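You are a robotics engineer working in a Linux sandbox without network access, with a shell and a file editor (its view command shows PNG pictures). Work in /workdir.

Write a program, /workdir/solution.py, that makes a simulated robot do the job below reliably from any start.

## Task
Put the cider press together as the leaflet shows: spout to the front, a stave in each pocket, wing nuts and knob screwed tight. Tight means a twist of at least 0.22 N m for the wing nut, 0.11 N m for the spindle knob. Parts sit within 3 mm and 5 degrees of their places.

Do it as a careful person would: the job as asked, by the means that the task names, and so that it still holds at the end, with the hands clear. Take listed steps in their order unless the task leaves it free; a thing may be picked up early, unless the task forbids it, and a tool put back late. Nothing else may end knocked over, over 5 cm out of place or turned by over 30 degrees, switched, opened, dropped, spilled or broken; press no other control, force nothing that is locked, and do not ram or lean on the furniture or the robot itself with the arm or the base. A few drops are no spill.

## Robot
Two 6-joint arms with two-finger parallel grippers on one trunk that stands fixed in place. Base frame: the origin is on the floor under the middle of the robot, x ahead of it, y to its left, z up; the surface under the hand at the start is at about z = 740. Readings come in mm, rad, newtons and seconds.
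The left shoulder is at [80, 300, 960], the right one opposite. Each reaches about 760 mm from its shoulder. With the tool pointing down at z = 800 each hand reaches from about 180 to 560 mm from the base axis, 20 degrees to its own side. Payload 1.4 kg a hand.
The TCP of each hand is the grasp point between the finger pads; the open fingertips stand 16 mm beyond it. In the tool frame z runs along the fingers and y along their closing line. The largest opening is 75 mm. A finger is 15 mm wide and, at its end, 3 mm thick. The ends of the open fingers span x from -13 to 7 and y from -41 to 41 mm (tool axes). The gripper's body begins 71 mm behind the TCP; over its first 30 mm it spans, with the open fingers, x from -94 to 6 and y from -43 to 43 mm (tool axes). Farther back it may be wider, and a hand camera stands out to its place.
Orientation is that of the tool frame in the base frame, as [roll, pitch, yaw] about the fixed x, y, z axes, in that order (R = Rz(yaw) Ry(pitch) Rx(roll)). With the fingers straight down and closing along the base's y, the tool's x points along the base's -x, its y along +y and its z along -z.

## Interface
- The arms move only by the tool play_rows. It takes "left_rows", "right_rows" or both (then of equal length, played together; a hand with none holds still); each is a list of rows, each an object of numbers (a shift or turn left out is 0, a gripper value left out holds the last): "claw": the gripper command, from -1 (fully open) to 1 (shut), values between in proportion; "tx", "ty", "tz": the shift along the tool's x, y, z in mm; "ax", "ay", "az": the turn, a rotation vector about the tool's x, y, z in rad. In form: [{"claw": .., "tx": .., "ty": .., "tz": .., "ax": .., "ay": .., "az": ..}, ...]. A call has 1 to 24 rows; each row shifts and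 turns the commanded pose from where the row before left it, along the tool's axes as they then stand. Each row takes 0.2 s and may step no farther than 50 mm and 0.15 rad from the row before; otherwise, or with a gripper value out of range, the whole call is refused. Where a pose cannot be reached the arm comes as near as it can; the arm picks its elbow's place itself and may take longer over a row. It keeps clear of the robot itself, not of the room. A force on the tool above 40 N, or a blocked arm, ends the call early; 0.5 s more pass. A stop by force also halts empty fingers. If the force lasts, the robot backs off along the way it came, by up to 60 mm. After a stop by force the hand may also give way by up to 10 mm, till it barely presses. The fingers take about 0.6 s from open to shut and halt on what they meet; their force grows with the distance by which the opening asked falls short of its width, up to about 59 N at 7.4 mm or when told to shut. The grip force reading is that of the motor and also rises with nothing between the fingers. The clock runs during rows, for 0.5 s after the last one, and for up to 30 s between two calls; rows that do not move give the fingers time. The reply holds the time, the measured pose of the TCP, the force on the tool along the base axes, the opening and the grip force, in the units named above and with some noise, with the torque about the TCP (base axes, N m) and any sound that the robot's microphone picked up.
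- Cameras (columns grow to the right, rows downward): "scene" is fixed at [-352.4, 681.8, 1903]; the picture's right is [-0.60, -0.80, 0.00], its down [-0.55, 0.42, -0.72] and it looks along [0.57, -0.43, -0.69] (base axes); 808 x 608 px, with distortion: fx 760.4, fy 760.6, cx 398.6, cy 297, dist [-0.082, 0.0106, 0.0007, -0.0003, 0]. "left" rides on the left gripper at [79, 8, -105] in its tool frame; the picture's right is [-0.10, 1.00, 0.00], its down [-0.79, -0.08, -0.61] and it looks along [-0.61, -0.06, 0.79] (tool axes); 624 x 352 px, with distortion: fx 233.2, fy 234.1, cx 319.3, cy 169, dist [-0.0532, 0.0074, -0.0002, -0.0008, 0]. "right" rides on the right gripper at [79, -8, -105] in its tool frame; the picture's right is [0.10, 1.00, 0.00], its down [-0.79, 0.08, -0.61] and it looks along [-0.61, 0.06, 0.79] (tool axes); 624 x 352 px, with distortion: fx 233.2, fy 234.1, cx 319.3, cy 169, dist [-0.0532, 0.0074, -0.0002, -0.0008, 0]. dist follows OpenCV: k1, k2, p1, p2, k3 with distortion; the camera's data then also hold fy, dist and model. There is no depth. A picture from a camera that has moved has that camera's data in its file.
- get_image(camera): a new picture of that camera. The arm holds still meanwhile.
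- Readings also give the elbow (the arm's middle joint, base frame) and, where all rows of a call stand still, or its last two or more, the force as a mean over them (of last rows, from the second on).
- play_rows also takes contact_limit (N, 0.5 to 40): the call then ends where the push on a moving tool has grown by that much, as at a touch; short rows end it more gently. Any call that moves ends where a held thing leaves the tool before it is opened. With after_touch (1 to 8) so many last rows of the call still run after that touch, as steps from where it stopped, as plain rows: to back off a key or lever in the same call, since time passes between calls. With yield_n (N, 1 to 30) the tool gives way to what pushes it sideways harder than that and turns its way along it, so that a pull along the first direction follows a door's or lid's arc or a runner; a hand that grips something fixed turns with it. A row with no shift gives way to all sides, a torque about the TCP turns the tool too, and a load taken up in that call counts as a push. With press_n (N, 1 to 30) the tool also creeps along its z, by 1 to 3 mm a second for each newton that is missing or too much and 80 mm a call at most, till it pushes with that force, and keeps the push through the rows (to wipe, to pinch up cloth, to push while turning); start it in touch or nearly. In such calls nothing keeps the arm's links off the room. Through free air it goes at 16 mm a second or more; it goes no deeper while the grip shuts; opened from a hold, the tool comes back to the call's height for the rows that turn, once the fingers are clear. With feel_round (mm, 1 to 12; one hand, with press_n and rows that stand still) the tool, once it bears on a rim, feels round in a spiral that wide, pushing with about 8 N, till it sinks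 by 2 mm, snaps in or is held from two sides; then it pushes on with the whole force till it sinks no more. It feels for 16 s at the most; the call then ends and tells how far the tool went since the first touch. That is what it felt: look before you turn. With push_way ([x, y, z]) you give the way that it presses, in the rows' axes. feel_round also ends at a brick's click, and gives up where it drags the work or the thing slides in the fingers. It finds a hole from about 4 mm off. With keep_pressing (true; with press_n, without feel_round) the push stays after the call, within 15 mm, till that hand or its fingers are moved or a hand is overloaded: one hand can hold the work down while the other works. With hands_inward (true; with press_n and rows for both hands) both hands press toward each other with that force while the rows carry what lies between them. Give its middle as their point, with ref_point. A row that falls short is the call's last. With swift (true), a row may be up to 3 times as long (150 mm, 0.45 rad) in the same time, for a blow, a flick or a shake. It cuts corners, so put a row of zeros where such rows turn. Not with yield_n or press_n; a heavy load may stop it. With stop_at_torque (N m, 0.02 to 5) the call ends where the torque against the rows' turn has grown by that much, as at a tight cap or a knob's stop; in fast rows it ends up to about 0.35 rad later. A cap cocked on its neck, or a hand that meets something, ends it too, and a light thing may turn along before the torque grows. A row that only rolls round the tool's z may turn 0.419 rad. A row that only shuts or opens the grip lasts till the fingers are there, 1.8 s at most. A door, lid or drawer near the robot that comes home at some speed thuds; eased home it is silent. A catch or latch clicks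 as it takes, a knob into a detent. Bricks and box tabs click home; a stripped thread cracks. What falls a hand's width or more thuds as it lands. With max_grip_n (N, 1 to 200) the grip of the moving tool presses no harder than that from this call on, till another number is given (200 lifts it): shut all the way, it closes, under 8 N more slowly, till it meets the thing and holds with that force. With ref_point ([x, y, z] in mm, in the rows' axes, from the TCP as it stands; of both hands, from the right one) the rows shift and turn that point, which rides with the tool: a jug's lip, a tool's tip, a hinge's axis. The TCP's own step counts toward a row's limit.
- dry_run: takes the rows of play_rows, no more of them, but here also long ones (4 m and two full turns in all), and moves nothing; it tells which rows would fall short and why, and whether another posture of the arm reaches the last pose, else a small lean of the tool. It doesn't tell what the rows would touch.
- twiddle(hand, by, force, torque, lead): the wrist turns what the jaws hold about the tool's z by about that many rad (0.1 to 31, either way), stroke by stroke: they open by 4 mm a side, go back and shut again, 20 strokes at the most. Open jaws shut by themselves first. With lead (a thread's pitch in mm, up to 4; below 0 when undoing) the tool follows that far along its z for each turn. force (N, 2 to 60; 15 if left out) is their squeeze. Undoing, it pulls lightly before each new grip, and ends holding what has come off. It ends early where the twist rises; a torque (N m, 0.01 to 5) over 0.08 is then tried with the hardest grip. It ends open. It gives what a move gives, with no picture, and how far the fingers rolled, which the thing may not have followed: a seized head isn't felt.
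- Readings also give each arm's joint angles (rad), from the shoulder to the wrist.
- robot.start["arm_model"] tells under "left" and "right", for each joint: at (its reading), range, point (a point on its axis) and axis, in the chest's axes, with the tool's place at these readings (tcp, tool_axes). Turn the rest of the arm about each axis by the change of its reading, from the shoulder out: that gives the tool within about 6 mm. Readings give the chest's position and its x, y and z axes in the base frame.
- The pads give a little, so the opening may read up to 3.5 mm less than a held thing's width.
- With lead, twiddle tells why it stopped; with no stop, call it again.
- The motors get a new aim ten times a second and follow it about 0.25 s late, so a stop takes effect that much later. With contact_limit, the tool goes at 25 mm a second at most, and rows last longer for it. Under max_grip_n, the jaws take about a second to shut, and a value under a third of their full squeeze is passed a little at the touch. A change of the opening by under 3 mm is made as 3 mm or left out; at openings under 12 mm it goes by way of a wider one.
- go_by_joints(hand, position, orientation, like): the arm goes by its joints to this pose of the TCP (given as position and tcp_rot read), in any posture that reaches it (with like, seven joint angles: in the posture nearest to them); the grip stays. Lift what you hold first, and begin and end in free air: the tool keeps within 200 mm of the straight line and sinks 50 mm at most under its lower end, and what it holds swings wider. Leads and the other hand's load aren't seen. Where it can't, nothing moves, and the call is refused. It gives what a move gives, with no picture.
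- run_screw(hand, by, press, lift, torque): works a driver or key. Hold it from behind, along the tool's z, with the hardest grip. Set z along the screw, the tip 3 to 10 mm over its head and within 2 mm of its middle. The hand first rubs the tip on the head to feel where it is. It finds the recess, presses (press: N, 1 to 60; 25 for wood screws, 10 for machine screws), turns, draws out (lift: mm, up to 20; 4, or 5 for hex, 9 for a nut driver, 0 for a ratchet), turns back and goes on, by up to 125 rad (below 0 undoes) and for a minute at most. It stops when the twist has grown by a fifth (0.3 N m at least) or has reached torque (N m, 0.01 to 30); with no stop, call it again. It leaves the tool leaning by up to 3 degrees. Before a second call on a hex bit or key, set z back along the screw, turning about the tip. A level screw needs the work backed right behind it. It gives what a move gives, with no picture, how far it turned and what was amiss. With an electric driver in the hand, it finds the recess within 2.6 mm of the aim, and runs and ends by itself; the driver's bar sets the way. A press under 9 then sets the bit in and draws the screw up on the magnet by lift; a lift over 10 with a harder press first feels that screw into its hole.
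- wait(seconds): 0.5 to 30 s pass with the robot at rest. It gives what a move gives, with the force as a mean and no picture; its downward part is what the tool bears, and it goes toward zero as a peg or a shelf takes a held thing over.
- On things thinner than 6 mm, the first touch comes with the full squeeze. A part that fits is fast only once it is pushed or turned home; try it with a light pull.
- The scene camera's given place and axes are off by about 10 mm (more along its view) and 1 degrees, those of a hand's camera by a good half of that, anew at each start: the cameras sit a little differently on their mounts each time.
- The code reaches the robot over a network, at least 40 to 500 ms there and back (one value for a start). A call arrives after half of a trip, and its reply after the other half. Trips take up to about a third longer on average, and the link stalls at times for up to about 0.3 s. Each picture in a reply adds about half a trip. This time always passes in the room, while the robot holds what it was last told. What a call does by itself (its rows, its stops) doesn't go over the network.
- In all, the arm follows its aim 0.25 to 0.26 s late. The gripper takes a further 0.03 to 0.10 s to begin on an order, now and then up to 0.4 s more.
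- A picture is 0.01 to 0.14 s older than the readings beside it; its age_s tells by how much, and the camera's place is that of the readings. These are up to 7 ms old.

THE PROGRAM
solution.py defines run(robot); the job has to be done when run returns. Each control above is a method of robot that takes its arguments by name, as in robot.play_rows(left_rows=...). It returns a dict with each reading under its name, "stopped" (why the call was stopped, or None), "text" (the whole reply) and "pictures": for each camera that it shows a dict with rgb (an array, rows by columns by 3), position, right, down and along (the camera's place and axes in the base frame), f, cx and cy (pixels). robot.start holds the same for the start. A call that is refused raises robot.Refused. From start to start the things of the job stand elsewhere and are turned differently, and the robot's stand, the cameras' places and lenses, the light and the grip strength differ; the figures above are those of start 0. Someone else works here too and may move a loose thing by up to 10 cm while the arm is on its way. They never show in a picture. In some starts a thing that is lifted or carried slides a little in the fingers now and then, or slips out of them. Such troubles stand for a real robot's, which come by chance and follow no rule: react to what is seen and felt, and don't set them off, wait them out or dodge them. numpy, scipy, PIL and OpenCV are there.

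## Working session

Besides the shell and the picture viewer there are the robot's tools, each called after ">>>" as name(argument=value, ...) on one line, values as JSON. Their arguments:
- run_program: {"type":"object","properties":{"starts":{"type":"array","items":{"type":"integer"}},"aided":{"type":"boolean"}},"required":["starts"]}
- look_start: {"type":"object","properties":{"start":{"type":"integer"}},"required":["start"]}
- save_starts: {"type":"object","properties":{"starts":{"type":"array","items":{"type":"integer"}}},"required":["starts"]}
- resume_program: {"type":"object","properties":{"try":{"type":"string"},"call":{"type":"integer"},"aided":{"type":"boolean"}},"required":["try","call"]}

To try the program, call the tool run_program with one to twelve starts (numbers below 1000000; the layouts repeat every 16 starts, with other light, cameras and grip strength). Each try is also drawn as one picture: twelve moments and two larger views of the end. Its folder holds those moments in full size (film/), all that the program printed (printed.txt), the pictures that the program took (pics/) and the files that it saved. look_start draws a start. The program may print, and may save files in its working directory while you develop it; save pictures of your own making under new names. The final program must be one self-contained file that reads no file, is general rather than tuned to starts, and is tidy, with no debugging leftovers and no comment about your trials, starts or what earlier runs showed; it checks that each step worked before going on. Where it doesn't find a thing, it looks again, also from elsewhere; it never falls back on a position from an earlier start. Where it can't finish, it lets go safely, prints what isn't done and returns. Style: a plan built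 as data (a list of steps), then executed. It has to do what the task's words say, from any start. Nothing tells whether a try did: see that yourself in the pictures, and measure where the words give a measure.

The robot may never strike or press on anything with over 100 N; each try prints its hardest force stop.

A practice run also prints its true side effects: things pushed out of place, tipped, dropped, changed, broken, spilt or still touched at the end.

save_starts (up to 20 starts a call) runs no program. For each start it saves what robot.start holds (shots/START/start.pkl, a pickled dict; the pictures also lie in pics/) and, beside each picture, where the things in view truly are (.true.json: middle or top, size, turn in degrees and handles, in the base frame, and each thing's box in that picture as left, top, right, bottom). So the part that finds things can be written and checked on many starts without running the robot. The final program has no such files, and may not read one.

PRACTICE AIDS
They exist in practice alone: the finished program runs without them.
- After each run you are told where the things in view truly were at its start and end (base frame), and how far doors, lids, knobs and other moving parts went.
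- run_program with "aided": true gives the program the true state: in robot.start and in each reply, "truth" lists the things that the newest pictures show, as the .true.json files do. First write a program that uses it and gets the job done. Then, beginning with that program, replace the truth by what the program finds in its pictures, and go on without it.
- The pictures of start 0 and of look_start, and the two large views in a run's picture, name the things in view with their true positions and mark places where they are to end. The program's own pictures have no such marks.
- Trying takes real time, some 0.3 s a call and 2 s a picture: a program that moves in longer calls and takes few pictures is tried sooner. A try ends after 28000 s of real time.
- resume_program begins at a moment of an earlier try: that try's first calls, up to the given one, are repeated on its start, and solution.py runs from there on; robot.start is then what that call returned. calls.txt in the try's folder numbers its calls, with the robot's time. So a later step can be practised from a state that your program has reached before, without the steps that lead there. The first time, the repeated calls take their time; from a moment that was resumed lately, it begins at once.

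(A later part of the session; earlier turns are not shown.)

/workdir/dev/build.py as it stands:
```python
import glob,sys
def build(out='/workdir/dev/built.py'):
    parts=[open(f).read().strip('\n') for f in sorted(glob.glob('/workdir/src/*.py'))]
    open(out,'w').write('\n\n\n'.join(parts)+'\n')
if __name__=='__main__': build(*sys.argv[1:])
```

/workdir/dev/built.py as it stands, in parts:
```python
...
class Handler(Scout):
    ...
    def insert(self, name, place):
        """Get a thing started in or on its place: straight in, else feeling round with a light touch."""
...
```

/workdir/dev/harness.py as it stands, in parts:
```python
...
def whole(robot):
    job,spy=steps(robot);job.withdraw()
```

```bash
cd /workdir; cat src/k_paths.py src/l_arms.py src/n_look.py src/p_screw.py
```

```text
# ---------------------------------------------------------------- planning paths and views

REST = {hand: np.array([12 * SIDE[hand], -22, 100, 70, 0, 0]) * DEG for hand in HANDS}
PATH_ROOM = 18.0


def held_points(belief, hand):
    held = [apply(belief.local[name], shape_of(name).cloud(10)) for name in belief.children(hand)]
    return held[0] if held else None


def joint_line(hand, start, end, step):
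    """Joint angles from one posture to another, so close that no piece of the hand moves farther than the step."""
    ends = apply(links(hand, np.linspace(start, end, 7))[-1], np.array([(0, 0, 60.0), (150, 0, -100), (-150, 0, -100)]))
    count = np.linalg.norm(np.diff(ends, axis=0), axis=2).max() * 6 / step
    return np.linspace(start, end, max(math.ceil(count), 1) + 1)


def find_path(belief, hand, goal, opening, other_arm=True):
    """Postures (as read) through which the arm gets to a goal posture with room to spare, or None."""
    room, held, start = Room(belief, hand, (), other_arm), held_points(belief, hand), belief.joints[hand]

    def tools_at(joints):
        return belief.links_at(hand, joints)[-1] @ belief.local[hand]

    ends = tools_at(np.array([start, goal]))
    tight = room.clearance(ends, opening, held)
    if tight[1] < -1.5:
        return None

    def pinch(joints):
        """For each posture: 0 with ample room, up to 1 with the least that will do, and beyond that infinity."""
        tools = tools_at(joints)
        away = np.linalg.norm(tools[:, None, :3, 3] - ends[:, :3, 3], axis=2)
        ample = np.minimum((np.minimum(tight, 6) - 2 + 0.2 * away).min(1), PATH_ROOM)
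        least = np.minimum((np.minimum(tight, 4) - 2.1 + 0.02 * away).min(1), 6)
        part = np.maximum(ample - room.clearance(tools, opening, held), 0) / (ample - least)
        return np.where(part > 1, np.inf, part)

    nodes = [REST[hand]]
    for joints, tool in zip((start, goal), ends):
        near = [moved(tool, far * way) for far in (45, 100, 170) for way in (UP, way_out(tool), -tool[:3, 2])]
        near += [moved(tool, (45 * math.cos(a), 45 * math.sin(a), 15)) for a in degrees(0, 300, 60)]
        near = belief.joints_to_read(hand, np.array(near)) + joints - belief.joints_to_read(hand, tool)
        tucked = [np.r_[q[0], REST[hand][1:4] * part + q[1:4] * (1 - part), q[4:]]
                  for q in (joints, near[3]) for part in (0.35, 0.7, 1)]
        nodes += [*near, *tucked]
    random = np.random.default_rng(0)
    for extra in (0, 60):
        pool = np.array(nodes)
        pool = np.r_[pool, pool[random.integers(len(pool), size=extra)] + random.normal(0, 0.25, (extra, 6))]
        pool = pool[joint_room(pool) > 0.02]
        pool = np.r_[[start, goal], pool[pinch(pool) <= 1]]
        lengths = np.linalg.norm((pool[:, None] - pool) * (1, 1, 0.8, 0.5, 0.4, 0.25), axis=2) + 0.05
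        checked = set()
        for attempt in range(400):
            far, before = dijkstra(lengths, False, 0, True)
            if np.isinf(far[1]):
                break
            chain = [1]
            while chain[-1]:
                chain.append(before[chain[-1]])
            for a, b in zip(chain, chain[1:]):
                if (a, b) not in checked:
                    checked |= {(a, b), (b, a)}
                    worst = pinch(joint_line(hand, pool[a], pool[b], 12))
                    lengths[a, b] = lengths[b, a] = lengths[a, b] * (1 + 10 * worst.mean()) + 3 * worst.max() ** 2
                    if worst.max() > (attempt > 300):
                        break
            else:
                return pool[chain[::-1]]
    return None


def view_worth(camera, points, blockers, unlike):
    """How well a camera sees the points: from near, from the side, and not as another camera does."""
    seen = apply(inv(camera), points)
    shown = (np.abs(seen[:, :2]) < seen[:, 2:] * (1.1, 0.65)).all(1)
    for shape, pose in blockers:
        back = inv(pose)
        shown[shown] = ~shape.hides(apply(back, camera[:3, 3]), apply(back, points[shown]))
    sight = points.mean(0) - camera[:3, 3]
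    askew = 1.0 if unlike is None else 0.35 + length(np.cross(unit(sight * (1, 1, 0)), unit(unlike * (1, 1, 0))))
    return shown.mean() * 200 / length(sight) * askew * (0.6 + length(unit(sight)[:2]))


def find_views(belief, hand, points, unlike=None, keep_off=()):
    """Postures from which a hand's camera sees some points, the best first; None stands for staying put."""
    middle, mount = points.mean(0), belief.local[hand + " camera"]
    room = Room(belief, hand, (), True, keep_off)
    tools = []
    for heading, tilt, far, aside in itertools.product(degrees(-120, 120, 20), degrees(-30, 75, 15), (190, 250, 330),
                                                       (-0.5, 0, 0.5)):
        tool = tool_pose((0, 0, 0), heading, tilt)
        tools.append(moved(tool, middle - apply(tool @ mount, far * unit(np.array([aside, -0.33, 1])))))
    tools = np.array(tools)
    tools = tools[joint_room(belief.joints_to_read(hand, tools)) > 0.1]
    hopes = np.array([view_worth(tool @ mount, middle[None], (), unlike) for tool in tools])
    tools = tools[np.argsort(-hopes * np.random.default_rng(0).uniform(0.6, 1, len(hopes)))[:260]]
    tools = np.r_[[belief.pose(hand)], tools]
    clear = room.clearance(tools, FULL_OPENING) > PATH_ROOM + 4
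    blockers = [(shape_of(name), belief.pose(name)) for name in belief.things()
                if length(belief.pose(name)[:3, 3] - middle) < shape_of(name).radius + 200]
    blockers += arm_shapes(belief.arm(OTHER[hand])[0], belief.opening[OTHER[hand]])
    rated = []
    for k in np.flatnonzero(clear)[:45]:
        worth = view_worth(tools[k] @ mount, points, blockers + [(gripper_shape(round(FULL_OPENING), 2.0), tools[k])], unlike)
        rated.append((worth * (1 if k else 1.25), belief.joints_to_read(hand, tools[k]) if k else None))
    return [joints for worth, joints in sorted(rated, key=lambda item: -item[0]) if worth > 0]
# ---------------------------------------------------------------- moving the arms

# How far each joint trails its aim for friction, and how far it gives for each N m.
DEADBAND = np.array([0.05, 0.24, 0.16, 0.08, 0.08, 0.08]) * DEG
SOFTNESS = np.array([0.72, 0.72, 0.72, 5.7, 5.7, 5.7]) * DEG
ROW_MM, ROW_RAD, MOST_ROWS = 32.0, 0.11, 24
NO_PUSH = np.zeros(3)


class Mishap(Exception):
    """Something went otherwise than planned; a new look and a new try may mend it."""


class Arms:
    """The robot's controls, with the belief kept up to date."""

    def __init__(self, robot):
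        self.robot, self.reply, self.belief = robot, robot.start, Belief()
        self.belief.begin(self.reply, self.reply["pictures"]["scene"])
        self.aim = {hand: tool_read(self.reply, hand) for hand in HANDS}
        self.sag = {hand: np.zeros(6) for hand in HANDS}

    def view(self, camera):
        return View(self.belief, camera, self.robot.get_image(camera=camera)["pictures"][camera])

    def play(self, hand, aims, opening=None, **options):
        """Command the tool through some poses; the answer says whether it got through them."""
        aims = [pose for a, b in zip([self.aim[hand], *aims], aims) for pose in line(a, b, 48, 0.145)]
        rows = [dict(zip(("tx", "ty", "tz", "ax", "ay", "az"), six_of(inv(a) @ b).tolist()))
                for a, b in zip([self.aim[hand], *aims], aims)]
        if opening is not None:
            rows[0]["claw"] = float(np.clip(1 - 2 * opening / FULL_OPENING, -1, 1))
        for k in range(0, len(rows), MOST_ROWS):
            self.reply = self.robot.play_rows(**{hand + "_rows": rows[k:k + MOST_ROWS]}, **options)
            self.belief.read(self.reply)
            if self.reply["stopped"] or "out of reach" in self.reply["text"]:
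                self.aim[hand] = tool_read(self.reply, hand)
                return False
        self.aim[hand] = aims[-1]
        return True

    def drive(self, hand, joints, opening=None, push=None, **options):
        """Take the joints through some readings, leading each by its friction and its load.

        A push (N, in the base's axes) is what the tool would exert if it were held at those readings.  Without one
        the way is taken to be free, and what the arm falls short tells the load's weight.
        """
        belief, frames = self.belief, links(hand, joints)
        weight, centre = belief.load(hand)
        went = np.diff(np.r_[[belief.joints[hand]], joints], axis=0)
        lead = DEADBAND * np.clip(went / (0.15 * DEG), -1, 1) + self.sag[hand]
        lead += SOFTNESS * joint_torques(frames, centre, weight * UP + (0 if push is None else push))
        done = self.play(hand, list(links(hand, joints + lead)[-1]), opening, **options)
        self.short = joints[-1] - belief.joints[hand]
        if done and push is None:
            short, per_newton = self.short.copy(), SOFTNESS * joint_torques(frames, centre, UP)[-1]
            for name in belief.children(hand):
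                more = per_newton @ short / (per_newton @ per_newton + (1.2 * DEG / weight) ** 2)
                belief.weights[kind_of(name)] += more
                short -= more * per_newton
            self.sag[hand] = np.clip(self.sag[hand] + short - 0.7 * np.clip(short, -0.2 * DEG, 0.2 * DEG), -DEG, DEG)
        return done

    def follow(self, hand, postures, opening=None):
        """Go by the joints through some postures, halting briefly at each."""
        joints = []
        for start, end in zip([self.belief.joints[hand], *postures], postures):
            tools = links(hand, np.linspace(start, end, 9))[-1]
            rows = 8 * np.max([gap(a, b) for a, b in zip(tools, tools[1:])], 0) / (ROW_MM, ROW_RAD)
            part = np.linspace(0, 1, math.ceil(rows.max() * 1.15) + 2)[1:, None]
            joints += list(start + (end - start) * (part - 0.15 * np.sin(2 * PI * part) / (2 * PI)))
        return self.drive(hand, np.array(joints), opening)

    def trace(self, hand, poses, push=NO_PUSH, **options):
        """Go through some true poses while in touch with something."""
        tools = np.array([self.belief.reading_for(hand, pose) for pose in poses])
        return self.drive(hand, joints_for(hand, tools), push=push, **options)

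    def twist(self, hand, axis):
        """The torque (N m) with which the last move left the tool pressing clockwise about a frame's z."""
        twists = adjoint(inv(axis)) @ joint_twists(self.belief.arm(hand)[0])
        return -np.linalg.solve(twists.T, self.short / SOFTNESS)[5]

    def steer(self, hand, pose, pace=ROW_MM, opening=None, **options):
        """Go straight to where the tool truly is at a pose."""
        tools = line(tool_read(self.reply, hand), self.belief.reading_for(hand, pose), pace, ROW_RAD)
        return self.drive(hand, joints_for(hand, tools), opening, **options)
# ---------------------------------------------------------------- getting about and looking

SOUGHT = ("leaflet", "pan", "wheel", "base", "rack", "plate", "hoop", "yoke", "cradle", "rest", *NUTS, "knob")
# Postures that leave the scene camera a free view, and poses (of the left hand) that overlook the table.
PARKED = {hand: np.array([85 * SIDE[hand], -15, 125, 65, 0, 0]) * DEG for hand in HANDS}
LOOKOUTS = (((330, 370, 1020), 15, 15), ((340, 250, 1080), -15, 22), ((340, 150, 1010), -35, 12))
# How far a thing may be off and still count as seen where it was believed to be.
ASTRAY = spread(5, 6)


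def lookout(hand, point, heading, tilt):
    return joints_for(hand, tool_pose(np.multiply(point, (1, SIDE[hand], 1)), heading * SIDE[hand] * DEG, tilt * DEG))


class Scout(Arms):
    """Arms that find their way and look at things."""

    def travel(self, hand, joints, opening=None):
        """Go to a posture by a free path; the other arm makes way if it must."""
        wide = self.belief.opening[hand] if opening is None else opening
        path = find_path(self.belief, hand, joints, wide)
        if path is None and find_path(self.belief, hand, joints, wide, False) is not None:
            self.go(OTHER[hand], REST[OTHER[hand]])
            path = find_path(self.belief, hand, joints, wide)
        if path is None:
            raise Mishap(f"the {hand} arm finds no free path")
        if not self.follow(hand, path[1:], opening):
            raise Mishap(f"the {hand} arm was stopped on its way: {self.reply['stopped']}")

    def go(self, hand, joints):
        """Go to a posture if there is a free path; the answer says whether the arm is there."""
        if length(self.belief.joints[hand] - joints) < 0.1:
            return True
        path = find_path(self.belief, hand, joints, self.belief.opening[hand])
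        return path is not None and self.follow(hand, path[1:])

    def make_way(self, hand, tools, opening):
        """Send the other arm to rest if it stands near any of the poses that this hand is to take."""
        room = Room(self.belief, hand)
        room.items = room.items[-1 - len(LIMBS):]
        if room.clearance(np.array(tools), opening, held_points(self.belief, hand)).min() < PATH_ROOM:
            self.go(OTHER[hand], REST[OTHER[hand]])

    def look(self, camera, *wanted, skip=(), most=3):
        view = self.view(camera)
        view.correct(wanted, skip, most)
        return view

    def survey(self):
        """Learn the cameras' mounts, the table and where every thing is."""
        for hand in HANDS:
            View(self.belief, hand, self.reply["pictures"][hand]).fit_mount(hand)
        for hand in HANDS:
            self.follow(hand, [np.r_[self.belief.joints[hand][0], REST[hand][1:]], PARKED[hand]])
        scene = self.view("scene")
        scene.find_table()
        self.seek_missing(scene)
        for pose in LOOKOUTS:
            for hand in HANDS:
                self.follow(hand, [lookout(hand, *pose)])
                self.seek_missing(self.look(hand, most=8))
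        scene = self.look("scene", most=8)
        self.seek_missing(scene)

    def seek_missing(self, view):
        for name in SOUGHT:
            if name not in self.belief.local:
                view.seek(name)

    def free_hands(self, point):
        """The hands that hold nothing, the one nearer to a point first."""
        return sorted((hand for hand in HANDS if not self.belief.children(hand)),
                      key=lambda hand: length(shoulder(hand) - point))

    def take_post(self, hand, points, unlike=None, keep_off=(), stay=True):
        """Bring a hand's camera to where it sees some points, from aside of a line of sight if one is given."""
        for joints in find_views(self.belief, hand, points, unlike, keep_off)[:5]:
            if joints is None:
                if stay:
                    return True
            elif (path := find_path(self.belief, hand, joints, FULL_OPENING)) is not None:
                return self.follow(hand, path[1:], FULL_OPENING)
        return False

    def inspect(self, name):
        """Look at a thing afresh; the answer says whether it is seen about where it is believed to be."""
        belief = self.belief
        points, middle = apply(belief.pose(name), shape_of(name).cloud()), belief.middle(name)
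        points = points[::len(points) // 40 + 1]
        for hand in self.free_hands(middle):
            if self.take_post(hand, points, middle - belief.pose(hand + " camera")[:3, 3], stay=False):
                if self.look(hand, skip=[name]).match(name, slack=ASTRAY):
                    return True
        return False

    def search_views(self, near):
        """Ever more views of the table, beginning with those of a spot on it."""
        for hand in self.free_hands(near):
            if self.take_post(hand, near + [(90 * math.cos(a), 90 * math.sin(a), 0) for a in degrees(0, 330, 30)]):
                yield self.look(hand)
        for hand in HANDS:
            self.go(hand, PARKED[hand])
        yield self.look("scene", most=8)
        for pose, hand in itertools.product(LOOKOUTS, self.free_hands(near)):
            if self.go(hand, lookout(hand, *pose)):
                yield self.look(hand, most=6)

    def find(self, name):
        """Search for a thing that is not where it was believed to be, or that was never seen."""
        belief = self.belief
        near = np.r_[belief.middle(name)[:2] if name in belief.local else belief.table.mean(1), TABLE]
        belief.forget(name)
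        if not any(view.seek(name) for view in self.search_views(near)):
            raise Mishap(f"the {name} is nowhere to be seen")
# ---------------------------------------------------------------- screwing

# For each kind of screw: its width between the pads, the opening that passes round it, the pads' height on it,
# its pitch, and the angles from its wings to the pads between which closing fingers take hold of it.
Screw = collections.namedtuple("Screw", "width opening height pitch window")
SCREWS = {"nut": Screw(18.8, 58, 12, 1.5, (-60 * DEG, 15 * DEG)), "knob": Screw(26, 40, 13.5, 1.25, (-PI, PI))}
WING_ON_PAD = -24 * DEG
HEADINGS = degrees(-180, 175, 5)


def screw_tools(axis, screw, headings, tilt):
    """The tool's poses round a screw's axis."""
    return axis @ turn(2, np.asarray(headings)) @ tool_pose((0, 0, screw.height), 0, tilt) @ shift(*-PAD)


def find_sweep(belief, name, seat):
    """The hand and tilt that turn a screw farthest in one stroke, and the headings of that stroke, clockwise."""
    screw, home = SCREWS[kind_of(name)], belief.pose(belief.parent[name]) @ seat
    sweeps = []
    for hand, tilt in itertools.product(HANDS, degrees(10, 70, 10)):
        tools = screw_tools(home, screw, HEADINGS, tilt)
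        free = joint_room(belief.joints_to_read(hand, np.array([tools, moved(tools, 12 * UP)]))).min(0) > LEAST_ROOM
        if free.any():
            free[free] = Room(belief, hand, [name], False).clearance(tools[free], screw.opening) > 0
            span = max((list(run) for ok, run in itertools.groupby(range(len(free)), free.__getitem__) if ok),
                       key=len, default=[])[::-1]
            sweeps.append((min(len(span), 31) - 4 * abs(tilt - 0.5), hand, tilt, HEADINGS[span]))
    if not sweeps or max(sweep[0] for sweep in sweeps) < 6:
        raise Mishap(f"no hand can turn the {name}")
    return max(sweeps, key=lambda sweep: sweep[0])[1:]


class Fitter(Handler):
    """Arms that also run nuts and knobs down their threads."""

    def screw_down(self, name, seat, torque):
        """Turn a screw stroke by stroke till it lies on its seat and bears well over the twist asked for."""
        belief, screw = self.belief, SCREWS[kind_of(name)]
        hand, tilt, headings = find_sweep(belief, name, seat)

        def axis():
            return belief.pose(belief.parent[name]) @ seat @ shift(z=(inv(seat) @ belief.local[name])[2, 3])

        def heading():
            closing = (inv(axis()) @ belief.pose(hand))[:3, 1]
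            return math.atan2(-closing[0], closing[1])

        def swing(to, **options):
            count = math.ceil(abs(to - heading()) / 0.13 + 0.01)
            return self.trace(hand, screw_tools(axis(), screw, np.linspace(heading(), to, count + 1)[1:], tilt), **options)

        middle = screw_tools(axis(), screw, headings[len(headings) // 2], tilt)
        self.make_way(hand, screw_tools(axis(), screw, headings, tilt), screw.opening)
        self.travel(hand, belief.joints_to_read(hand, moved(middle, 35 * way_out(middle))), screw.opening)
        self.look(hand, name)
        self.steer(hand, screw_tools(axis(), screw, headings[len(headings) // 2], tilt), 10)
        for _ in range(60):
            self.look(hand, name, most=2)
            wings = yaw_of(inv(axis()) @ belief.pose(name))
            askew = wrap(headings - wings, PI)
            first = np.flatnonzero((askew > screw.window[0]) & (askew < screw.window[1]))[0]
            swing(headings[first])
            self.play(hand, [self.aim[hand]], 0)
            if abs(belief.opening[hand] + 1.5 - screw.width) > 3:
                raise Mishap(f"the fingers closed to {belief.opening[hand]} mm on the {name}")
            tight = not swing(headings[-1], stop_at_torque=torque) and self.tighten(hand, axis(), torque, headings[-1] - heading())
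            went = heading() - headings[first] + min(askew[first] - WING_ON_PAD, 0)
            self.play(hand, [self.aim[hand]], screw.opening)
            belief.local[name] = belief.local[name] @ stand(0, 0, screw.pitch * went / (2 * PI), went)
            belief.loosen(name, spread((0.1, 0.1, 0.4), (0.5, 0.5, 15)))
            if tight:
                self.back_off(hand)
                self.look(hand, name)
                return
        raise Mishap(f"the {name} does not get tight")

    def tighten(self, hand, axis, torque, room):
        """Turn on in small steps; the answer says whether the twist stayed well above the one asked for."""
        tool, twists = self.belief.pose(hand), []
        for angle in np.arange(0, max(room, -50 * DEG), -4 * DEG)[1:]:
            self.trace(hand, [axis @ turn(2, angle) @ inv(axis) @ tool] * 2)
            twists.append(self.twist(hand, axis))
            if len(twists) > 2 and np.mean(twists[-3:]) > 2 * torque + 0.05:
                return True
        return False
```

```bash
cd /workdir; cat src/e_parts.py src/f_belief.py src/c_hand.py
```

```text
# ---------------------------------------------------------------- the parts

POST_Y, POST_TOP, BASE_TOP, SPINDLE_TOP = 102.0, 215.7, 24.8, 102.4
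POCKET_ANGLES = degrees(0, 320, 40)


def base_shape():
    pieces, marks, solids = [block((-79.4, 79.4), (-127.2, 127.2), (0, 24.4), "oak")], [], []
    for side in (-1, 1):
        pieces.append(lathe([(7.9, 24.4), (7.9, 173.7), (5.9, 175.7), (4.8, 175.7), (4.8, POST_TOP)], "steel",
                            shift(0, side * POST_Y), 20))
        marks += [mark for x in (-64.1, 64.1) for mark in circle(4.5, shift(x, side * 111.5, 24.4), 10)]
        solids += [ring(0, 8, 24, 176, side * POST_Y), ring(0, 5, 176, 216, side * POST_Y)]
    return Shape(pieces, marks, solids + [box((-80, 80), (-128, 128), (0, BASE_TOP))])


def pan_shape():
    """The spout points toward -x."""
    pieces = [tube(76.95, 79.95, 0, 23.3, "red", n=54, notch=8 / 77), prism(polygon(24, 77.5), 0.5, 3.2, "red"),
              prism(polygon(9, 50.3), 3.2, 21, "red"), block((-103.8, -77), (-11, 11), (0, 3.2), "red")]
    near, far = apply(turn(2, -20 * DEG), [(50.3, 16.45, 0), (61.3, 16.45, 0)])[:, :2]
    for angle in POCKET_ANGLES:
        pieces.append(block((61.5, 64.75), (-10.85, 10.85), (3.2, 21), "red", turn(2, angle)))
        pieces.append(prism([near, far, far * (1, -1), near * (1, -1)], 3.2, 21, "red", turn(2, angle + 20 * DEG)))
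    pieces += [block((-16.9, 16.9), (77, 117.9), (11.7, 21), "red", turn(2, angle)) for angle in (0, PI)]
    pieces += [block((-103.8, -78), ys, (0, 14.8), "red") for ys in ((8, 11), (-11, -8))]
    marks = circle(9, shift(0, POST_Y, 21)) + circle(9, shift(0, -POST_Y, 21))
    return Shape(pieces, marks, [ring(77, 80, 0, 24), ring(0, 80, 0, 4), ring(0, 65, 0, 21),
                                 box((-17, 17), (80, 118), (12, 21)), box((-17, 17), (-118, -80), (12, 21)),
                                 box((-104, -80), (-11, 11), (0, 15))])


def yoke_shape():
    pieces = [block((-16.8, 16.8), (-122, 122), (18.1, 43.6), "oak"), prism(polygon(6, 13.4), 43.6, 52, "brass"),
              lathe([(7.2, 0), (7.2, 76.5), (11, 76.5), (11, 78.5), (3.7, 78.5), (3.7, SPINDLE_TOP)], "steel", n=16),
              block((-4.8, 4.8), (-4.8, 4.8), (78.5, 93.2), "steel")]
    marks = [mark for y in (-POST_Y, POST_Y) for z in (18.1, 43.6) for mark in circle(5.5, shift(0, y, z), 14)]
    return Shape(pieces, marks, [box((-17, 17), (-122, 122), (18, 44)), ring(0, 13.4, 44, 52), ring(0, 7.2, 0, 77),
                                 ring(0, 11, 76.5, 79), ring(0, 5, 79, SPINDLE_TOP)])


def wheel_shape():
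    pieces = [lathe([(48 + 5.75 * math.cos(a), 5.5 + 5.75 * math.sin(a)) for a in degrees(0, 330, 30)], "green",
                    n=40, hollow=True), tube(5.5 * 2 ** 0.5, 11.85 * 2 ** 0.5, 0, 13, "green", turn(2, PI / 4), 4)]
    pieces += [block((11.85, 48), (-3.5, 3.5), (2.2, 8.5), "green", turn(2, a)) for a in degrees(0, 270, 90)]
    return Shape(pieces, (), [ring(42.5, 53.5, 0, 11), box((-12, 12), (-12, 12), (0, 13)),
                              box((-45, 45), (-3.5, 3.5), (2, 8.5)), box((-3.5, 3.5), (-45, 45), (2, 8.5))])


def nut_shape():
    wing = [(7.5, 0), (22.6, 12.8), (22, 21), (15, 21.8), (7.5, 9.4)]
    pieces = [prism(wing, -1.8, 1.8, "brass", turn(2, angle) @ turn(0, PI / 2)) for angle in (0, PI)]
    return Shape(pieces + [tube(5.25, 9.4, 0, 10, "brass", n=20)], (),
                 [ring(0, 9.4, 0, 10), box((9, 22.6), (-1.8, 1.8), (4, 22)), box((-22.6, -9), (-1.8, 1.8), (4, 22))])


def leaflet_shape():
    board = block((0, 3), (-205, 205), (0, 296), "paper", turn(1, 30 * DEG))
    steps = [box((0.577 * z, 185), (-207, 207), (z, z + 32)) for z in range(0, 256, 32)]
    return Shape([board, block((3, 185), (-205, 205), (0, 2), "paper")], (), steps)


SHAPES = {
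    "base": base_shape(), "pan": pan_shape(), "yoke": yoke_shape(), "wheel": wheel_shape(), "nut": nut_shape(),
    "stave": Shape([block((-4.6, 4.6), (-15.6, 15.6), (0, 99.8), "oak")], (), [box((-5, 5), (-16, 16), (0, 100))]),
    "hoop": Shape([lathe([(64, 0), (67, 0), (67, 20.4), (53.3, 20.4), (53.3, 17.4), (64, 17.4)], "steel", n=54,
                         hollow=True)], (), [ring(64, 67, 0, 20.4), ring(53.3, 67, 17.4, 20.4)]),
    "plate": Shape([lathe([(47, 0), (47, 15.4), (14.8, 15.4), (14.8, 99.3)], "oak", n=36)],
                   circle(10.7, shift(0, 0, 99.3)), [ring(0, 47, 0, 16), ring(0, 15, 0, 100)]),
    "washer": Shape([tube(5.5, 12.5, 0, 1.9, "steel", n=24)], (), [ring(0, 12.5, 0, 2)]),
    "knob": Shape([lathe([(13, 0)] + [(13 * math.cos(a), 13 + 9.5 * math.sin(a)) for a in degrees(0, 84, 14)],
                         "black", n=20)], (), [ring(0, 13, 0, 22.5)]),
    "rack": boxes("pine", ((-59.7, 59.7), (-84.8, 84.8), (0, 25.5))),
    "rest": boxes("pine", ((-17.8, 17.8), (-50, 50), (0, 5.4)), ((-15.9, 15.9), (22.2, 29.8), (5.4, 13.6)),
                  ((-15.9, 15.9), (-29.8, -22.2), (5.4, 13.6))),
    "cradle": boxes("pine", ((-23.8, 23.8), (-50.3, 50.3), (0, 5.4)), ((-23.8, 23.8), (50.3, 69.9), (0, 27.3)),
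                    ((-23.8, 23.8), (-69.9, -50.3), (0, 27.3))),
    "leaflet": leaflet_shape()}

WEIGHTS = dict(pan=5.3, stave=0.22, hoop=2.8, plate=1.2, yoke=2.8, washer=0.06, nut=0.35, wheel=3.0, knob=0.15)
STAVES = tuple(f"stave {k + 1}" for k in range(9))
WASHERS, NUTS = ("washer 1", "washer 2"), ("nut 1", "nut 2")
PARTS = ("pan", *STAVES, "hoop", "plate", "yoke", *WASHERS, *NUTS, "wheel", "knob")
# What the rack and the washers' rest hold, and where.
CONTENTS = {
    "rack": dict(zip(STAVES, [stand(-33, y, 6, PI / 2) for y in range(-68, 69, 34)]
                     + [stand(33, y, 6, PI / 2) for y in range(-51, 52, 34)])),
    "rest": dict(zip(WASHERS, (shift(0, -26, 14), shift(0, 26, 14))))}


def kind_of(name):
    return name.split()[0]


def shape_of(name):
    return SHAPES[kind_of(name)]
# ---------------------------------------------------------------- what is believed to be where

# An arm's errors: joint offsets, sag of joints 2 to 5 per N m, play of joints 1 and 5, shift and lean of its foot.
ERROR_MEAN = np.r_[np.zeros(6), np.array([0.03, 0.03, 0.45, 0.45, -0.08, -0.05]) * DEG, 0, 0, 0, 0, -0.5 * DEG]
ERROR_DOUBT = np.r_[np.array([1, 1.3, 1.3, 2.5, 2.5, 2.5, 0.04, 0.08, 0.25, 0.3, 0.06, 0.05]) * DEG,
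                    20, 20, 20, 0.7 * DEG, 0.7 * DEG]
LINK_WEIGHTS = ((1, (0, 0, 130), 14.7), (2, (-55, 0, 130), 9.8), (3, (0, 0, 40), 3.9), (4, (0, 0, 20), 3.9),
                (5, (10, 0, 75), 6.9))
UNEXPLAINED = spread(0.55, 0.14)
FIT_FLOOR, FIT_TRUST = spread(0.12, 0.12), 0.2


class Belief:
    """A Kalman filter over the arms' errors and a tree of poses: hands, cameras and things.

    Each pose is kept in its parent's frame, with its error as a small step in its own axes.
    """

    def __init__(self):
        self.cov, self.slots = np.zeros((0, 0)), {}
        self.local, self.parent, self.tools = {}, {}, {}
        self.errors = {hand: ERROR_MEAN.copy() for hand in HANDS}
        self.play = {hand: np.zeros(6) for hand in HANDS}
        self.weights = dict(WEIGHTS)
        self.joints, self.opening = {}, {}
        self.table, self.table_tints = np.array([(200.0, 900.0), (-600.0, 700.0)]), {}

    def begin(self, reply, scene):
        for hand in HANDS:
            self.grow(hand + " errors", np.diag(ERROR_DOUBT ** 2))
            self.add(hand, None, np.eye(4), UNEXPLAINED)
            self.add(hand + " camera", hand, camera_mount(hand), spread((3, 3.3, 7), 0.35))
            self.joints[hand] = joints_for(hand, tool_read(reply, hand))
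        self.read(reply)
        for hand in HANDS:
            self.pin(hand, None, tool_read(reply, hand), spread(3, 1000))
        axes, _, back = np.linalg.svd(np.c_[scene["right"], scene["down"], scene["along"]])
        self.add("scene camera", None, frame(axes @ back, scene["position"]), spread((8, 8, 16), 0.9))

    def grow(self, name, cov):
        old = len(self.cov)
        self.slots.setdefault(name, slice(old, old + len(cov)))
        self.cov = np.pad(self.cov, (0, max(0, self.slots[name].stop - old)))
        self.cov[self.slots[name]] = self.cov[:, self.slots[name]] = 0
        self.cov[self.slots[name], self.slots[name]] = cov

    def add(self, name, parent, local, cov):
        self.grow(name, cov)
        self.parent[name], self.local[name] = parent, local

    def forget(self, name):
        for child in self.children(name):
            self.hang(child, None)
        self.local.pop(name, None)
        self.parent.pop(name, None)

    def things(self):
        return [name for name in self.local if kind_of(name) in SHAPES]

    def children(self, parent):
        return [name for name in self.things() if self.parent[name] == parent]

    def read(self, reply):
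        """Take in the readings; the farther an arm went, the less of its unexplained error is left."""
        for hand in HANDS:
            joints, slot = joints_for(hand, tool_read(reply, hand)), self.slots[hand]
            went = joints - self.joints[hand]
            kept = math.exp(-length(went) / 0.25 - 0.15 * min(length(went) / 0.008, 1))
            self.local[hand] = step_of(six_of(self.local[hand]) * kept)
            self.cov[slot] *= kept
            self.cov[:, slot] *= kept
            self.cov[slot, slot] += (1 - kept ** 2) * UNEXPLAINED
            self.play[hand] = np.clip(self.play[hand] + went / (0.1 * DEG), -1, 1)
            self.joints[hand], self.opening[hand] = joints, reply[hand + "_grip_width"]
        self.tools = {}

    def load(self, hand):
        """The weight that a hand carries, and where it acts in the tool's frame."""
        for name in self.children(hand):
            return self.weights[kind_of(name)], apply(self.local[name], shape_of(name).middle * UP * 0.8)
        return 0.0, np.zeros(3)

    def joint_terms(self, hand, joints):
        """How the first twelve errors turn the joints (6 by 12)."""
        frames = links(hand, joints)
        weight, centre = self.load(hand)
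        twists, torques = joint_twists(frames), np.zeros(6)
        for link, centre, weight in (*LINK_WEIGHTS, (6, centre, weight)):
            x, y, _ = apply(frames[link], centre)
            torques[:link + 1] += weight / 1000 * (x * twists[4] - y * twists[3] - twists[2])[:link + 1]
        return np.c_[np.eye(6), np.diag(torques)[:, 1:5], np.diag(self.play[hand])[:, [0, 4]]]

    def foot(self, hand):
        errors, at = self.errors[hand], shift(*shoulder(hand))
        return at @ step_of(np.r_[errors[12:], 0]) @ inv(at)

    def arm(self, hand):
        """The true frames of an arm's links and tool, and how the tool moves with the arm's errors."""
        if hand not in self.tools:
            joints, errors = self.joints[hand], self.errors[hand]
            terms, lost = self.joint_terms(hand, joints), lengthwise(joints)
            foot = moved(self.foot(hand), -lost @ errors[12:15])
            frames = [foot @ f for f in links(hand, joints + terms @ errors[:12])]
            slopes = np.c_[joint_twists(frames) @ terms, adjoint(shift(*shoulder(hand)))[:, :5]]
            slopes[:3, 12:15] -= lost
            self.tools[hand] = frames, slopes
        return self.tools[hand]

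    def joints_to_read(self, hand, poses):
        """Roughly what the joints read when the tool truly is at a pose, or at each of many."""
        terms = self.joint_terms(hand, self.joints[hand])
        return joints_for(hand, inv(self.foot(hand)) @ poses @ inv(self.local[hand])) - terms @ self.errors[hand][:12]

    def links_at(self, hand, joints):
        """Roughly the true frames of the links at other readings."""
        terms, foot = self.joint_terms(hand, self.joints[hand]), self.foot(hand)
        return [foot @ f for f in links(hand, joints + terms @ self.errors[hand][:12])]

    def reading_for(self, hand, pose):
        """What the tool reads when it truly is at a pose."""
        errors, joints = self.errors[hand], self.joints_to_read(hand, pose)
        for _ in range(3):
            foot = moved(self.foot(hand), -lengthwise(np.maximum(joints, (-PI, -PI, 0.45, 0, 0, 0))) @ errors[12:15])
            joints = joints_for(hand, inv(foot) @ pose @ inv(self.local[hand])) - self.joint_terms(hand, joints) @ errors[:12]
        return links(hand, joints)[-1]

    def pose(self, name):
        if name is None:
            return np.eye(4)
        return (self.arm(name)[0][-1] if name in HANDS else self.pose(self.parent[name])) @ self.local[name]

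    def middle(self, name):
        return apply(self.pose(name), shape_of(name).middle)

    def slopes(self, name):
        """How a pose moves, as a twist in the base frame, with each number of the state."""
        if name is None:
            return np.zeros((6, len(self.cov)))
        out = self.slopes(self.parent[name])
        out[:, self.slots[name]] += adjoint(self.pose(name))
        if name in HANDS:
            out[:, self.slots[name + " errors"]] = self.arm(name)[1]
        return out

    def relation(self, name, origin):
        """A pose in the frame of another, how it moves with the state, and its covariance."""
        pose = self.pose(name)
        slopes = adjoint(inv(pose)) @ (self.slopes(name) - self.slopes(origin))
        return inv(self.pose(origin)) @ pose, slopes, slopes @ self.cov @ slopes.T

    def learn(self, slopes, info, pull):
        """The Kalman update, for a measurement given by its information and its pull."""
        gain = self.cov @ slopes.T @ np.linalg.inv(np.eye(6) + info @ slopes @ self.cov @ slopes.T)
        change = gain @ pull
        self.cov -= gain @ info @ slopes @ self.cov
        self.cov = (self.cov + self.cov.T) / 2
        for name in self.local:
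            self.local[name] = self.local[name] @ step_of(change[self.slots[name]])
        for hand in HANDS:
            if hand in self.local:
                self.errors[hand] += change[self.slots[hand + " errors"]]
        self.tools = {}

    def pin(self, name, origin, measured, cov):
        """Learn that a pose, in the frame of another, is about as given."""
        pose, slopes, _ = self.relation(name, origin)
        info = np.linalg.inv(cov)
        self.learn(slopes, info, info @ six_of(inv(pose) @ measured))

    def accept(self, fit, slopes, cov):
        floor = FIT_TRUST * np.linalg.inv(np.eye(6) + FIT_TRUST * fit.info @ FIT_FLOOR)
        pull = (fit.info + np.linalg.inv(cov + spread(0.02, 0.01))) @ fit.offset
        self.learn(slopes, floor @ fit.info, floor @ pull)

    def hang(self, name, parent):
        """From now on a thing rides with another parent."""
        pose, slopes, cov = self.relation(name, parent)
        slot, row = self.slots[name], slopes @ self.cov
        self.cov[slot], self.cov[:, slot] = row, row.T
        self.cov[slot, slot] = cov
        self.parent[name], self.local[name], self.tools = parent, pose, {}

    def own_axes(self, name, cov, axes):
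        """A covariance given in the axes of some pose, in those of a thing."""
        into = adjoint(inv(self.pose(name)) @ axes)
        return into @ cov @ into.T

    def loosen(self, name, cov, axes=None):
        """A thing may have moved in its parent's frame; cov is in its own axes, or in those of the pose given."""
        self.cov[self.slots[name], self.slots[name]] += cov if axes is None else self.own_axes(name, cov, axes)

    def clashes(self, name, pose):
        """Whether a thing at a pose would lie deep in another."""
        points = apply(pose, shape_of(name).cloud())
        return any((shape_of(other).distances(apply(inv(self.pose(other)), points)) < -3).mean() > 0.15
                   for other in self.things() if other != name)

    def shapes(self, camera=None):
        """Every thing and every piece of the robot with its pose, as a camera would see them."""
        out = {name: (shape_of(name), self.pose(name)) for name in self.things()}
        out["trunk"] = TRUNK, np.eye(4)
        for hand in HANDS:
            own = camera == hand + " camera"
            out[hand] = gripper_shape(round(self.opening[hand]), 1.0 if own else 2.0), self.pose(hand)
            if not own:
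                out.update({(hand, link): (shape, self.arm(hand)[0][link]) for link, shape in LIMBS.items()})
        back = inv(self.pose(camera))
        return {name: (shape, back @ pose) for name, (shape, pose) in out.items()}
# ---------------------------------------------------------------- the gripper

# Lines that a hand's camera sees on its own open gripper (the right one; the left one is its mirror image).
GRIPPER_LINES = (
    ((5.9, -40.6, 12.8), (6.5, -44.8, -13.3), (5.5, -61.2, -50.0), (3.8, -62.5, -67.6)),
    ((3.9, -37.8, 15.5), (-7.9, -37.3, 12.9), (-44.6, -39.35, -28.5)),
    ((5.8, 40.6, 12.9), (6.2, 44.8, -12.6), (6.3, 62.4, -54.7), (6.15, 62.45, -62.7), (-33.8, 61.9, -63.0)),
    ((3.4, 37.85, 15.8), (-7.6, 37.3, 13.3), (-56.2, 40.4, -40.8)),
    ((6.65, -27.1, -64.7), (6.6, -6.5, -64.65)), ((3.05, -2.15, -65.0), (5.65, -2.75, -74.3)),
    ((1.2, -63.0, -69.6), (-37.2, -63.1, -69.5)), ((6.15, 62.45, -62.7), (4.0, 44.4, -61.7)),
    ((-1.1, -0.9, -71.0), (-1.0, 17.5, -71.05)), ((6.4, -23.2, -81.15), (6.35, 22.2, -81.1)),
    ((6.35, -23.2, -77.75), (7.2, 22.4, -78.25)))
FULL_OPENING = 75.0
FINGERTIP = 16.0


def gripper_wire(hand):
    wires = [np.array(wire) * (1, -SIDE[hand], 1) for wire in GRIPPER_LINES]
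    return Shape([], [pair for wire in wires for pair in zip(wire, wire[1:])])


def camera_mount(hand):
    """Where a hand's camera is meant to sit in the tool's frame."""
    along = unit(np.array([-0.609, -0.0605 * SIDE[hand], 0.791]))
    right = unit(np.cross(along, (0, 0, 1.0)))
    return frame(np.c_[right, np.cross(along, right), along], (79, 7.8 * SIDE[hand], -105))


def slab(sections, stuff):
    """A solid through level rectangles, each given as z, (x from, to), (y from, to)."""
    points = np.array([(xs[i], ys[j], z) for z, xs, ys in sections for i, j in ((0, 0), (1, 0), (1, 1), (0, 1))], float)
    last = 4 * len(sections) - 4
    faces = [[3, 2, 1, 0], [last, last + 1, last + 2, last + 3]]
    for k, i in itertools.product(range(0, last, 4), range(4)):
        a, b = k + i, k + (i + 1) % 4
        faces += [[a, b, b + 4], [a, b + 4, a + 4]]
    return points, faces, stuff


# A finger from root to tip: z, how far back it reaches in x, and its thickness.  Its front is at x = 6.3.
FINGER = ((-70, -93, 25.5), (-53, -93, 25), (-44, -62, 21), (-13, -31, 7.5), (13, -8, 3), (16, -4, 2.5))


@functools.lru_cache(None)
def gripper_shape(opening, grow=0.0):
    """The fingers, the body and the camera, grown all round by a margin."""
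    pieces = [block((-94, 7 + grow), (-44 - grow, 44 + grow), (-101, -62 + grow), "black")]
    for sign in (-1, 1):
        pieces.append(slab([(z + grow * (z > 0), (back - grow, 6.3 + grow),
                             sorted((sign * (opening / 2 - grow), sign * (opening / 2 + thick + grow))))
                            for z, back, thick in FINGER], "black"))
    solids = [box((-94, 7), (-44, 44), (-101, -62))]
    solids += [box((back, 6.3), (-opening / 2 - thick, opening / 2 + thick), (z, below[0]))
               for (z, back, thick), below in zip(FINGER, FINGER[1:])]
    return Shape(pieces, solids=solids)


def boxes(stuff, *ranges):
    return Shape([block(*r, stuff) for r in ranges], solids=[box(*r) for r in ranges])


GRIPPER_BODY = boxes("black", ((-94, 7), (-44, 44), (-101, -62)))
# The upper arm, the forearm, the wrist and the hand's stem with its camera, by the link that carries each.
LIMBS = {1: boxes("black", ((-36, 36), (-42, 42), (-36, 300))),
         2: boxes("black", ((-92, 36), (-38, 38), (-36, 70)), ((-88, -30), (-30, 30), (70, 275))),
         3: boxes("black", ((-80, 36), (-36, 36), (-32, 106))),
         5: boxes("black", ((-32, 32), (-32, 32), (20, 66)), ((32, 108), (-14, 14), (44, 66)),
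                  ((106, 142), (-24, 24), (40, 76)))}
# The robot's own slab and mast.
TRUNK = boxes("black", ((-100, 155), (-440, 440), (840, 896)), ((-85, 15), (-45, 45), (896, 1500)))


@functools.lru_cache(None)
def finger_points(opening):
    """Points on the outlines and faces of both fingers, dense toward the tips."""
    zs, backs, thicks = np.transpose(FINGER)
    points = []
    for z in (16, 14.5, 13, 10, 7, 3, -2, -7, -13, -20, -28, -36, -44, -53, -62, -70):
        back, thick = np.interp(z, zs, backs), np.interp(z, zs, thicks)
        front = np.interp(z, (13, 16), (6.3, 4))
        for x in np.linspace(back, front, math.ceil((front - back) / (4 if z > 0 else 10)) + 1):
            points += [(x, sign * (opening / 2 + y), z) for sign in (-1, 1) for y in (0, thick)]
    return np.array(points)
```

```bash
cd /workdir; python dev/build.py; cat > solution.py <<'E'
import sys;sys.path.insert(0,'/workdir/dev')
from harness import *
def run(robot): whole(robot)
E
cat dev/lg.sh; cat dev/t18.py; cat dev/why.py
```

```text
#!/bin/bash
# lg.sh RUN FROM TO [all]: the log between two calls
f=$(ls -d /workdir/runs/$1*|head -1)/log.txt
awk -F'|' -v a=$2 -v b=$3 '$1>=a && $1<=b' $f | grep -v "seen 0 " | sed 's/|[0-9]*s */ /; s/  */ /g; s/\[ /[/g; s/ \]/]/g' | cut -c1-${W:-200}
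import sys;sys.path.insert(0,'dev')
from t26 import *
import time,os
cv2.setNumThreads(1)
def desc(B,n,t):
    T=B.pose(n)@t.grip.pose;P=B.pose(t.place.parent)@t.place.pose@t.grip.settled
    ti=lambda T:round(math.degrees(math.acos(min(1,-T[2,2]))))
    return f"{t.hand[0]}w{t.grip.width:.0f}{'L' if gap(t.grip.pose,t.grip.settled)[1]>.01 else ''}t{ti(T)}"+(f"/{ti(P)}" if abs(ti(P)-ti(T))>2 else '')+f"c{t.cost:.0f}"+(f"d{t.place.drop}" if t.place.drop and 'stave' in n else '')+('' if t.place.final else '>' if t.place.parent is None else '>>')
def do(B,n,goals):
    out=''
    for leg in range(5):
        t=Transfers(B,n,goals).search()
        if t is None or t.cost>14: t=Transfers(B,n,goals).search(spare_places(B,n)) or t
        if t is None:
            near={o:length(B.middle(o)-B.middle(n))-shape_of(o).radius for o in B.children(None) if o in PARTS and o!=n}
            for o in sorted((o for o in near if near[o]<120),key=near.get):
                if Transfers(B,n,goals,without=[o]).search(spare_places(B,n)):out+=f'[{o} '+do(B,o,spare_places(B,o,B.middle(n)))[0]+']';break
            else:
                h=kind_of(n) in HOOKS and find_hook(B,n)
                if not h:return out+'FAIL',None
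                out+='[drag %s t%.0f %.0f]'%(h[0],math.degrees(math.acos(-h[1][2,2])),length(h[2]));B.local[n]=moved(B.local[n],h[2]*(1-10/length(h[2])))
            continue
        out+=desc(B,n,t);B.parent[n]=t.place.parent;B.local[n]=t.place.pose@shift(z=-t.place.drop)
        if any(t.place is g for g in goals):return out,t
    return out+'LOOP',None
def plan(s,show=None,stop=None):
    B=load(s);t0=time.time();out=f'{s}:';free={};done=[]
    pan=apply(B.pose('base')@shift(z=30),SHAPES['pan'].cloud())
    if SHAPES['yoke'].distances(apply(inv(B.pose('yoke')),pan)).min()<15:
        o,t=do(B,'yoke',spare_places(B,'yoke',B.middle('base')));out+=' aside '+o
        if t is None:B.parent['yoke']='cradle';B.local['yoke']=shift(z=9.2)
    for k,st in enumerate(PLAN):
        seats=free.setdefault(st.name,list(st.seats))
        n=sorted([n for n in B.things() if kind_of(n)==st.name and n not in done],key=lambda n:B.pose(n)[0,3])[0]
        use=seats
        if st.name=='stave':
            if len(seats)==9 and (not show or 'stave' in show or stop):
                seats[:]=pocket_order(B,n,st)
            use=seats[:1]
        if k==stop:return B,n,seat_places(st,use)
        if show and st.name not in show:o,t='',None
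        else:o,t=do(B,n,seat_places(st,use));out+=f' {n[:2] if st.name!="stave" else ""} '+o
        done.append(n)
        if t is None:B.parent[n]=st.on;B.local[n]=use[0]
        seats.pop(int(np.argmin([length(p[:3,3]-B.local[n][:3,3]) for p in seats])))
    print(out,'%.0fs'%(time.time()-t0),flush=True)
if __name__=='__main__':
  for s in map(int,sys.argv[1:]):plan(s,os.environ.get('ONLY','').split() or None)
import sys;sys.path.insert(0,'dev')
from t18 import *
np.set_printoptions(precision=2)
def why(B,n,goals,more=(),top=2):
    T=Transfers(B,n,goals,more);T.places=T.places[:1]+T.goals;C=T.rough_costs(T.places);G=len(T.grips)
    print(n,'at',B.pose(n)[:3,3].round(),'rise',T.places[0].rise,'goal',(B.pose(goals[0].parent)@goals[0].pose)[:3,3].round(),'grips',G,'reach start',np.isfinite(C[0]).reshape(2,-1).sum(1),'goal',np.isfinite(C[1:]).any(0).reshape(2,-1).sum(1),'both',(np.isfinite(C[0])&np.isfinite(C[1:]).any(0)).reshape(2,-1).sum(1))
    for lab,rows in (('start',[0]),('goal',range(1,len(C)))):
        e=np.array([(r,c) for r in rows for c in np.flatnonzero(np.isfinite(C[r]))])
        if not len(e):continue
        e=e[np.random.default_rng(0).permutation(len(e))[:900]];cl=np.concatenate([T.clearances(*x.T) for x in np.array_split(e,10) if len(x)])
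        tilts=sorted({('lr'[c//G],T.grips[c%G].width,round(math.degrees(math.acos(min(1,-(B.pose(T.places[r].parent)@T.places[r].pose@T.grips[c%G].pose)[2,2]))))) for (r,c),x in zip(e,cl) if x>0})
        print(' ',lab,'ok',(cl>0).sum(),'of',len(cl),[(k,[x[2] for x in v][::max(1,len(v)-1)]) for k,v in ((k,list(v)) for k,v in itertools.groupby(tilts,lambda x:x[:2]))])
        for k in np.argsort(-cl)[:top if not tilts else 0]:
            r,c=e[k];g=T.grips[c%G];room=T.rooms[c//G];poses,shut,wide=T.stations(as_array([T.places[r]]),g.pose[None]);res=[]
            for nm,tools,o in (('shut',shut,g.width),('wide',wide,g.opening)):
                for j,tool in enumerate(tools):
                    pts,need=hand_points(o);pts=np.r_[pts,LIMBS[5].cloud(13)-WRIST_TO_TCP];need=np.r_[need,np.full(len(pts)-len(need),4)];W=apply(tool[0],pts);d=room.distances(W)-need;i=d.argmin();res.append((round(float(d[i]),1),nm,j,pts[i].round().tolist(),(W[i]-B.pose('base')[:3,3]).round().tolist()))
            print('    %.1f'%cl[k],HANDS[c//G],'w',g.width,'toolz',shut[0][0][:3,2].round(2),'drop',T.places[r].drop,min(res))
if __name__=='__main__':
    for a in sys.argv[1:]:
        s,k=a.split(':');print('==',a)
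        if k=='a':B=load(int(s));why(B,'yoke',spare_places(B,'yoke'))
        else:
            if int(k)>9: import t18;t18.pocket_order=lambda B,n,st:list(st.seats)
            why(*plan(int(s),['none'],int(k)))
```

>>> resume_program(try="019", call=197)

```text
refused: try: one of 024_start0, 025_start0, 026_start0, 027_start0, 028_start0, 029_start0, 030_start0, 031_start0, 032_start0, 033_start0, 034_start0, 035_start0
```

>>> resume_program(try="035_start0", call=197)

```text
start 0: the program ran to its end; ended at 2007 s after 779 calls; force stops 0; side effects: none; picture: runs/036_start0/film.png
truly, at the start (base frame, mm): juice pan middle [364.0, -302.0, 752.0], turned 85.0 degrees; oak stave middle [307.0, 337.0, 796.0], turned -96.0 degrees; oak stave middle [303.0, 303.0, 796.0], turned -96.0 degrees; oak stave middle [300.0, 269.0, 796.0], turned -96.0 degrees; oak stave middle [296.0, 235.0, 796.0], turned -96.0 degrees; oak stave middle [293.0, 201.0, 796.0], turned -96.0 degrees; oak stave middle [371.0, 313.0, 796.0], turned -96.0 degrees; oak stave middle [367.0, 279.0, 796.0], turned -96.0 degrees; oak stave middle [364.0, 245.0, 796.0], turned -96.0 degrees; oak stave middle [360.0, 211.0, 796.0], turned -96.0 degrees; basket hoop middle [613.0, 237.0, 750.0], turned 102.0 degrees; pressing plate middle [519.0, 449.0, 790.0], turned 140.0 degrees; press yoke middle [679.0, 59.0, 792.0], turned -178.0 degrees; post washer middle [309.0, 16.0, 755.0], turned -79.0 degrees; post washer middle [319.0, -35.0, 755.0], turned -79.0 degrees; hand wheel middle [545.0, -217.0, 746.0], turned -88.0 degrees
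truly, at the end (base frame, mm): juice pan middle [433.0, -1.0, 778.0], turned -90.0 degrees; oak stave middle [488.0, 35.0, 820.0], turned -141.0 degrees; oak stave middle [455.0, 54.0, 820.0], turned -100.0 degrees; oak stave middle [501.0, -1.0, 820.0], turned 179.0 degrees; oak stave middle [488.0, -37.0, 820.0], turned -40.0 degrees; oak stave middle [392.0, -20.0, 820.0], turned -162.0 degrees; oak stave middle [454.0, -56.0, 820.0], turned -80.0 degrees; oak stave middle [417.0, -49.0, 820.0], turned -121.0 degrees; basket hoop middle [444.0, -1.0, 862.0], turned 61.0 degrees; pressing plate middle [444.0, -1.0, 838.0], turned 80.0 degrees; press yoke middle [445.0, -1.0, 949.0], turned 90.0 degrees; post washer middle [444.0, -102.0, 943.0], turned -67.0 degrees; post washer middle [445.0, 103.0, 943.0], turned -97.0 degrees; hand wheel middle [445.0, 0.0, 984.0], turned -90.0 degrees; wing nut middle [445.0, -102.0, 956.0], turned -141.0 degrees; wing nut middle [445.0, 102.0, 956.0], turned 80.0 degrees
resumed /workdir/runs/019_start0/c0197.pkl step 7 off 1.5
step 7 stave done: call 225 (28 calls, 58 s)
step 8 stave done: call 249 (24 calls, 63 s)
step 9 stave done: call 272 (23 calls, 49 s)
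step 10 hoop done: call 291 (19 calls, 48 s)
step 11 plate done: call 316 (25 calls, 47 s)
yoke: the fingers closed to 29.1 mm on the yoke
yoke: the fingers closed to 29.1 mm on the yoke
yoke: the fingers closed to 29.1 mm on the yoke
yoke: the fingers closed to 29.0 mm on the yoke
step 12 yoke done: call 403 (87 calls, 163 s)
step 13 washer done: call 425 (22 calls, 50 s)
washer: no grip takes the washer 1 to its place
washer: no grip takes the washer 1 to its place
washer: no grip takes the washer 1 to its place
washer: no grip takes the washer 1 to its place
washer: no grip takes the washer 1 to its place
washer: no grip takes the washer 1 to its place
washer: no grip takes the washer 1 to its place
step 14 washer done: call 462 (37 calls, 103 s)
step 15 nut done: call 582 (120 calls, 289 s)
step 16 nut done: call 681 (99 calls, 270 s)
step 17 wheel done: call 706 (25 calls, 47 s)
knob: the knob is tight above its seat
knob: the knob is tight above its seat
knob: the knob is tight above its seat
knob: the knob is tight above its seat
knob: the knob is tight above its seat
knob: the knob is tight above its seat
knob: the knob is tight above its seat
knob: the knob is tight above its seat
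knob: the knob is tight above its seat
knob: the knob is tight above its seat
step 18 MISHAP the knob is not in its place
```

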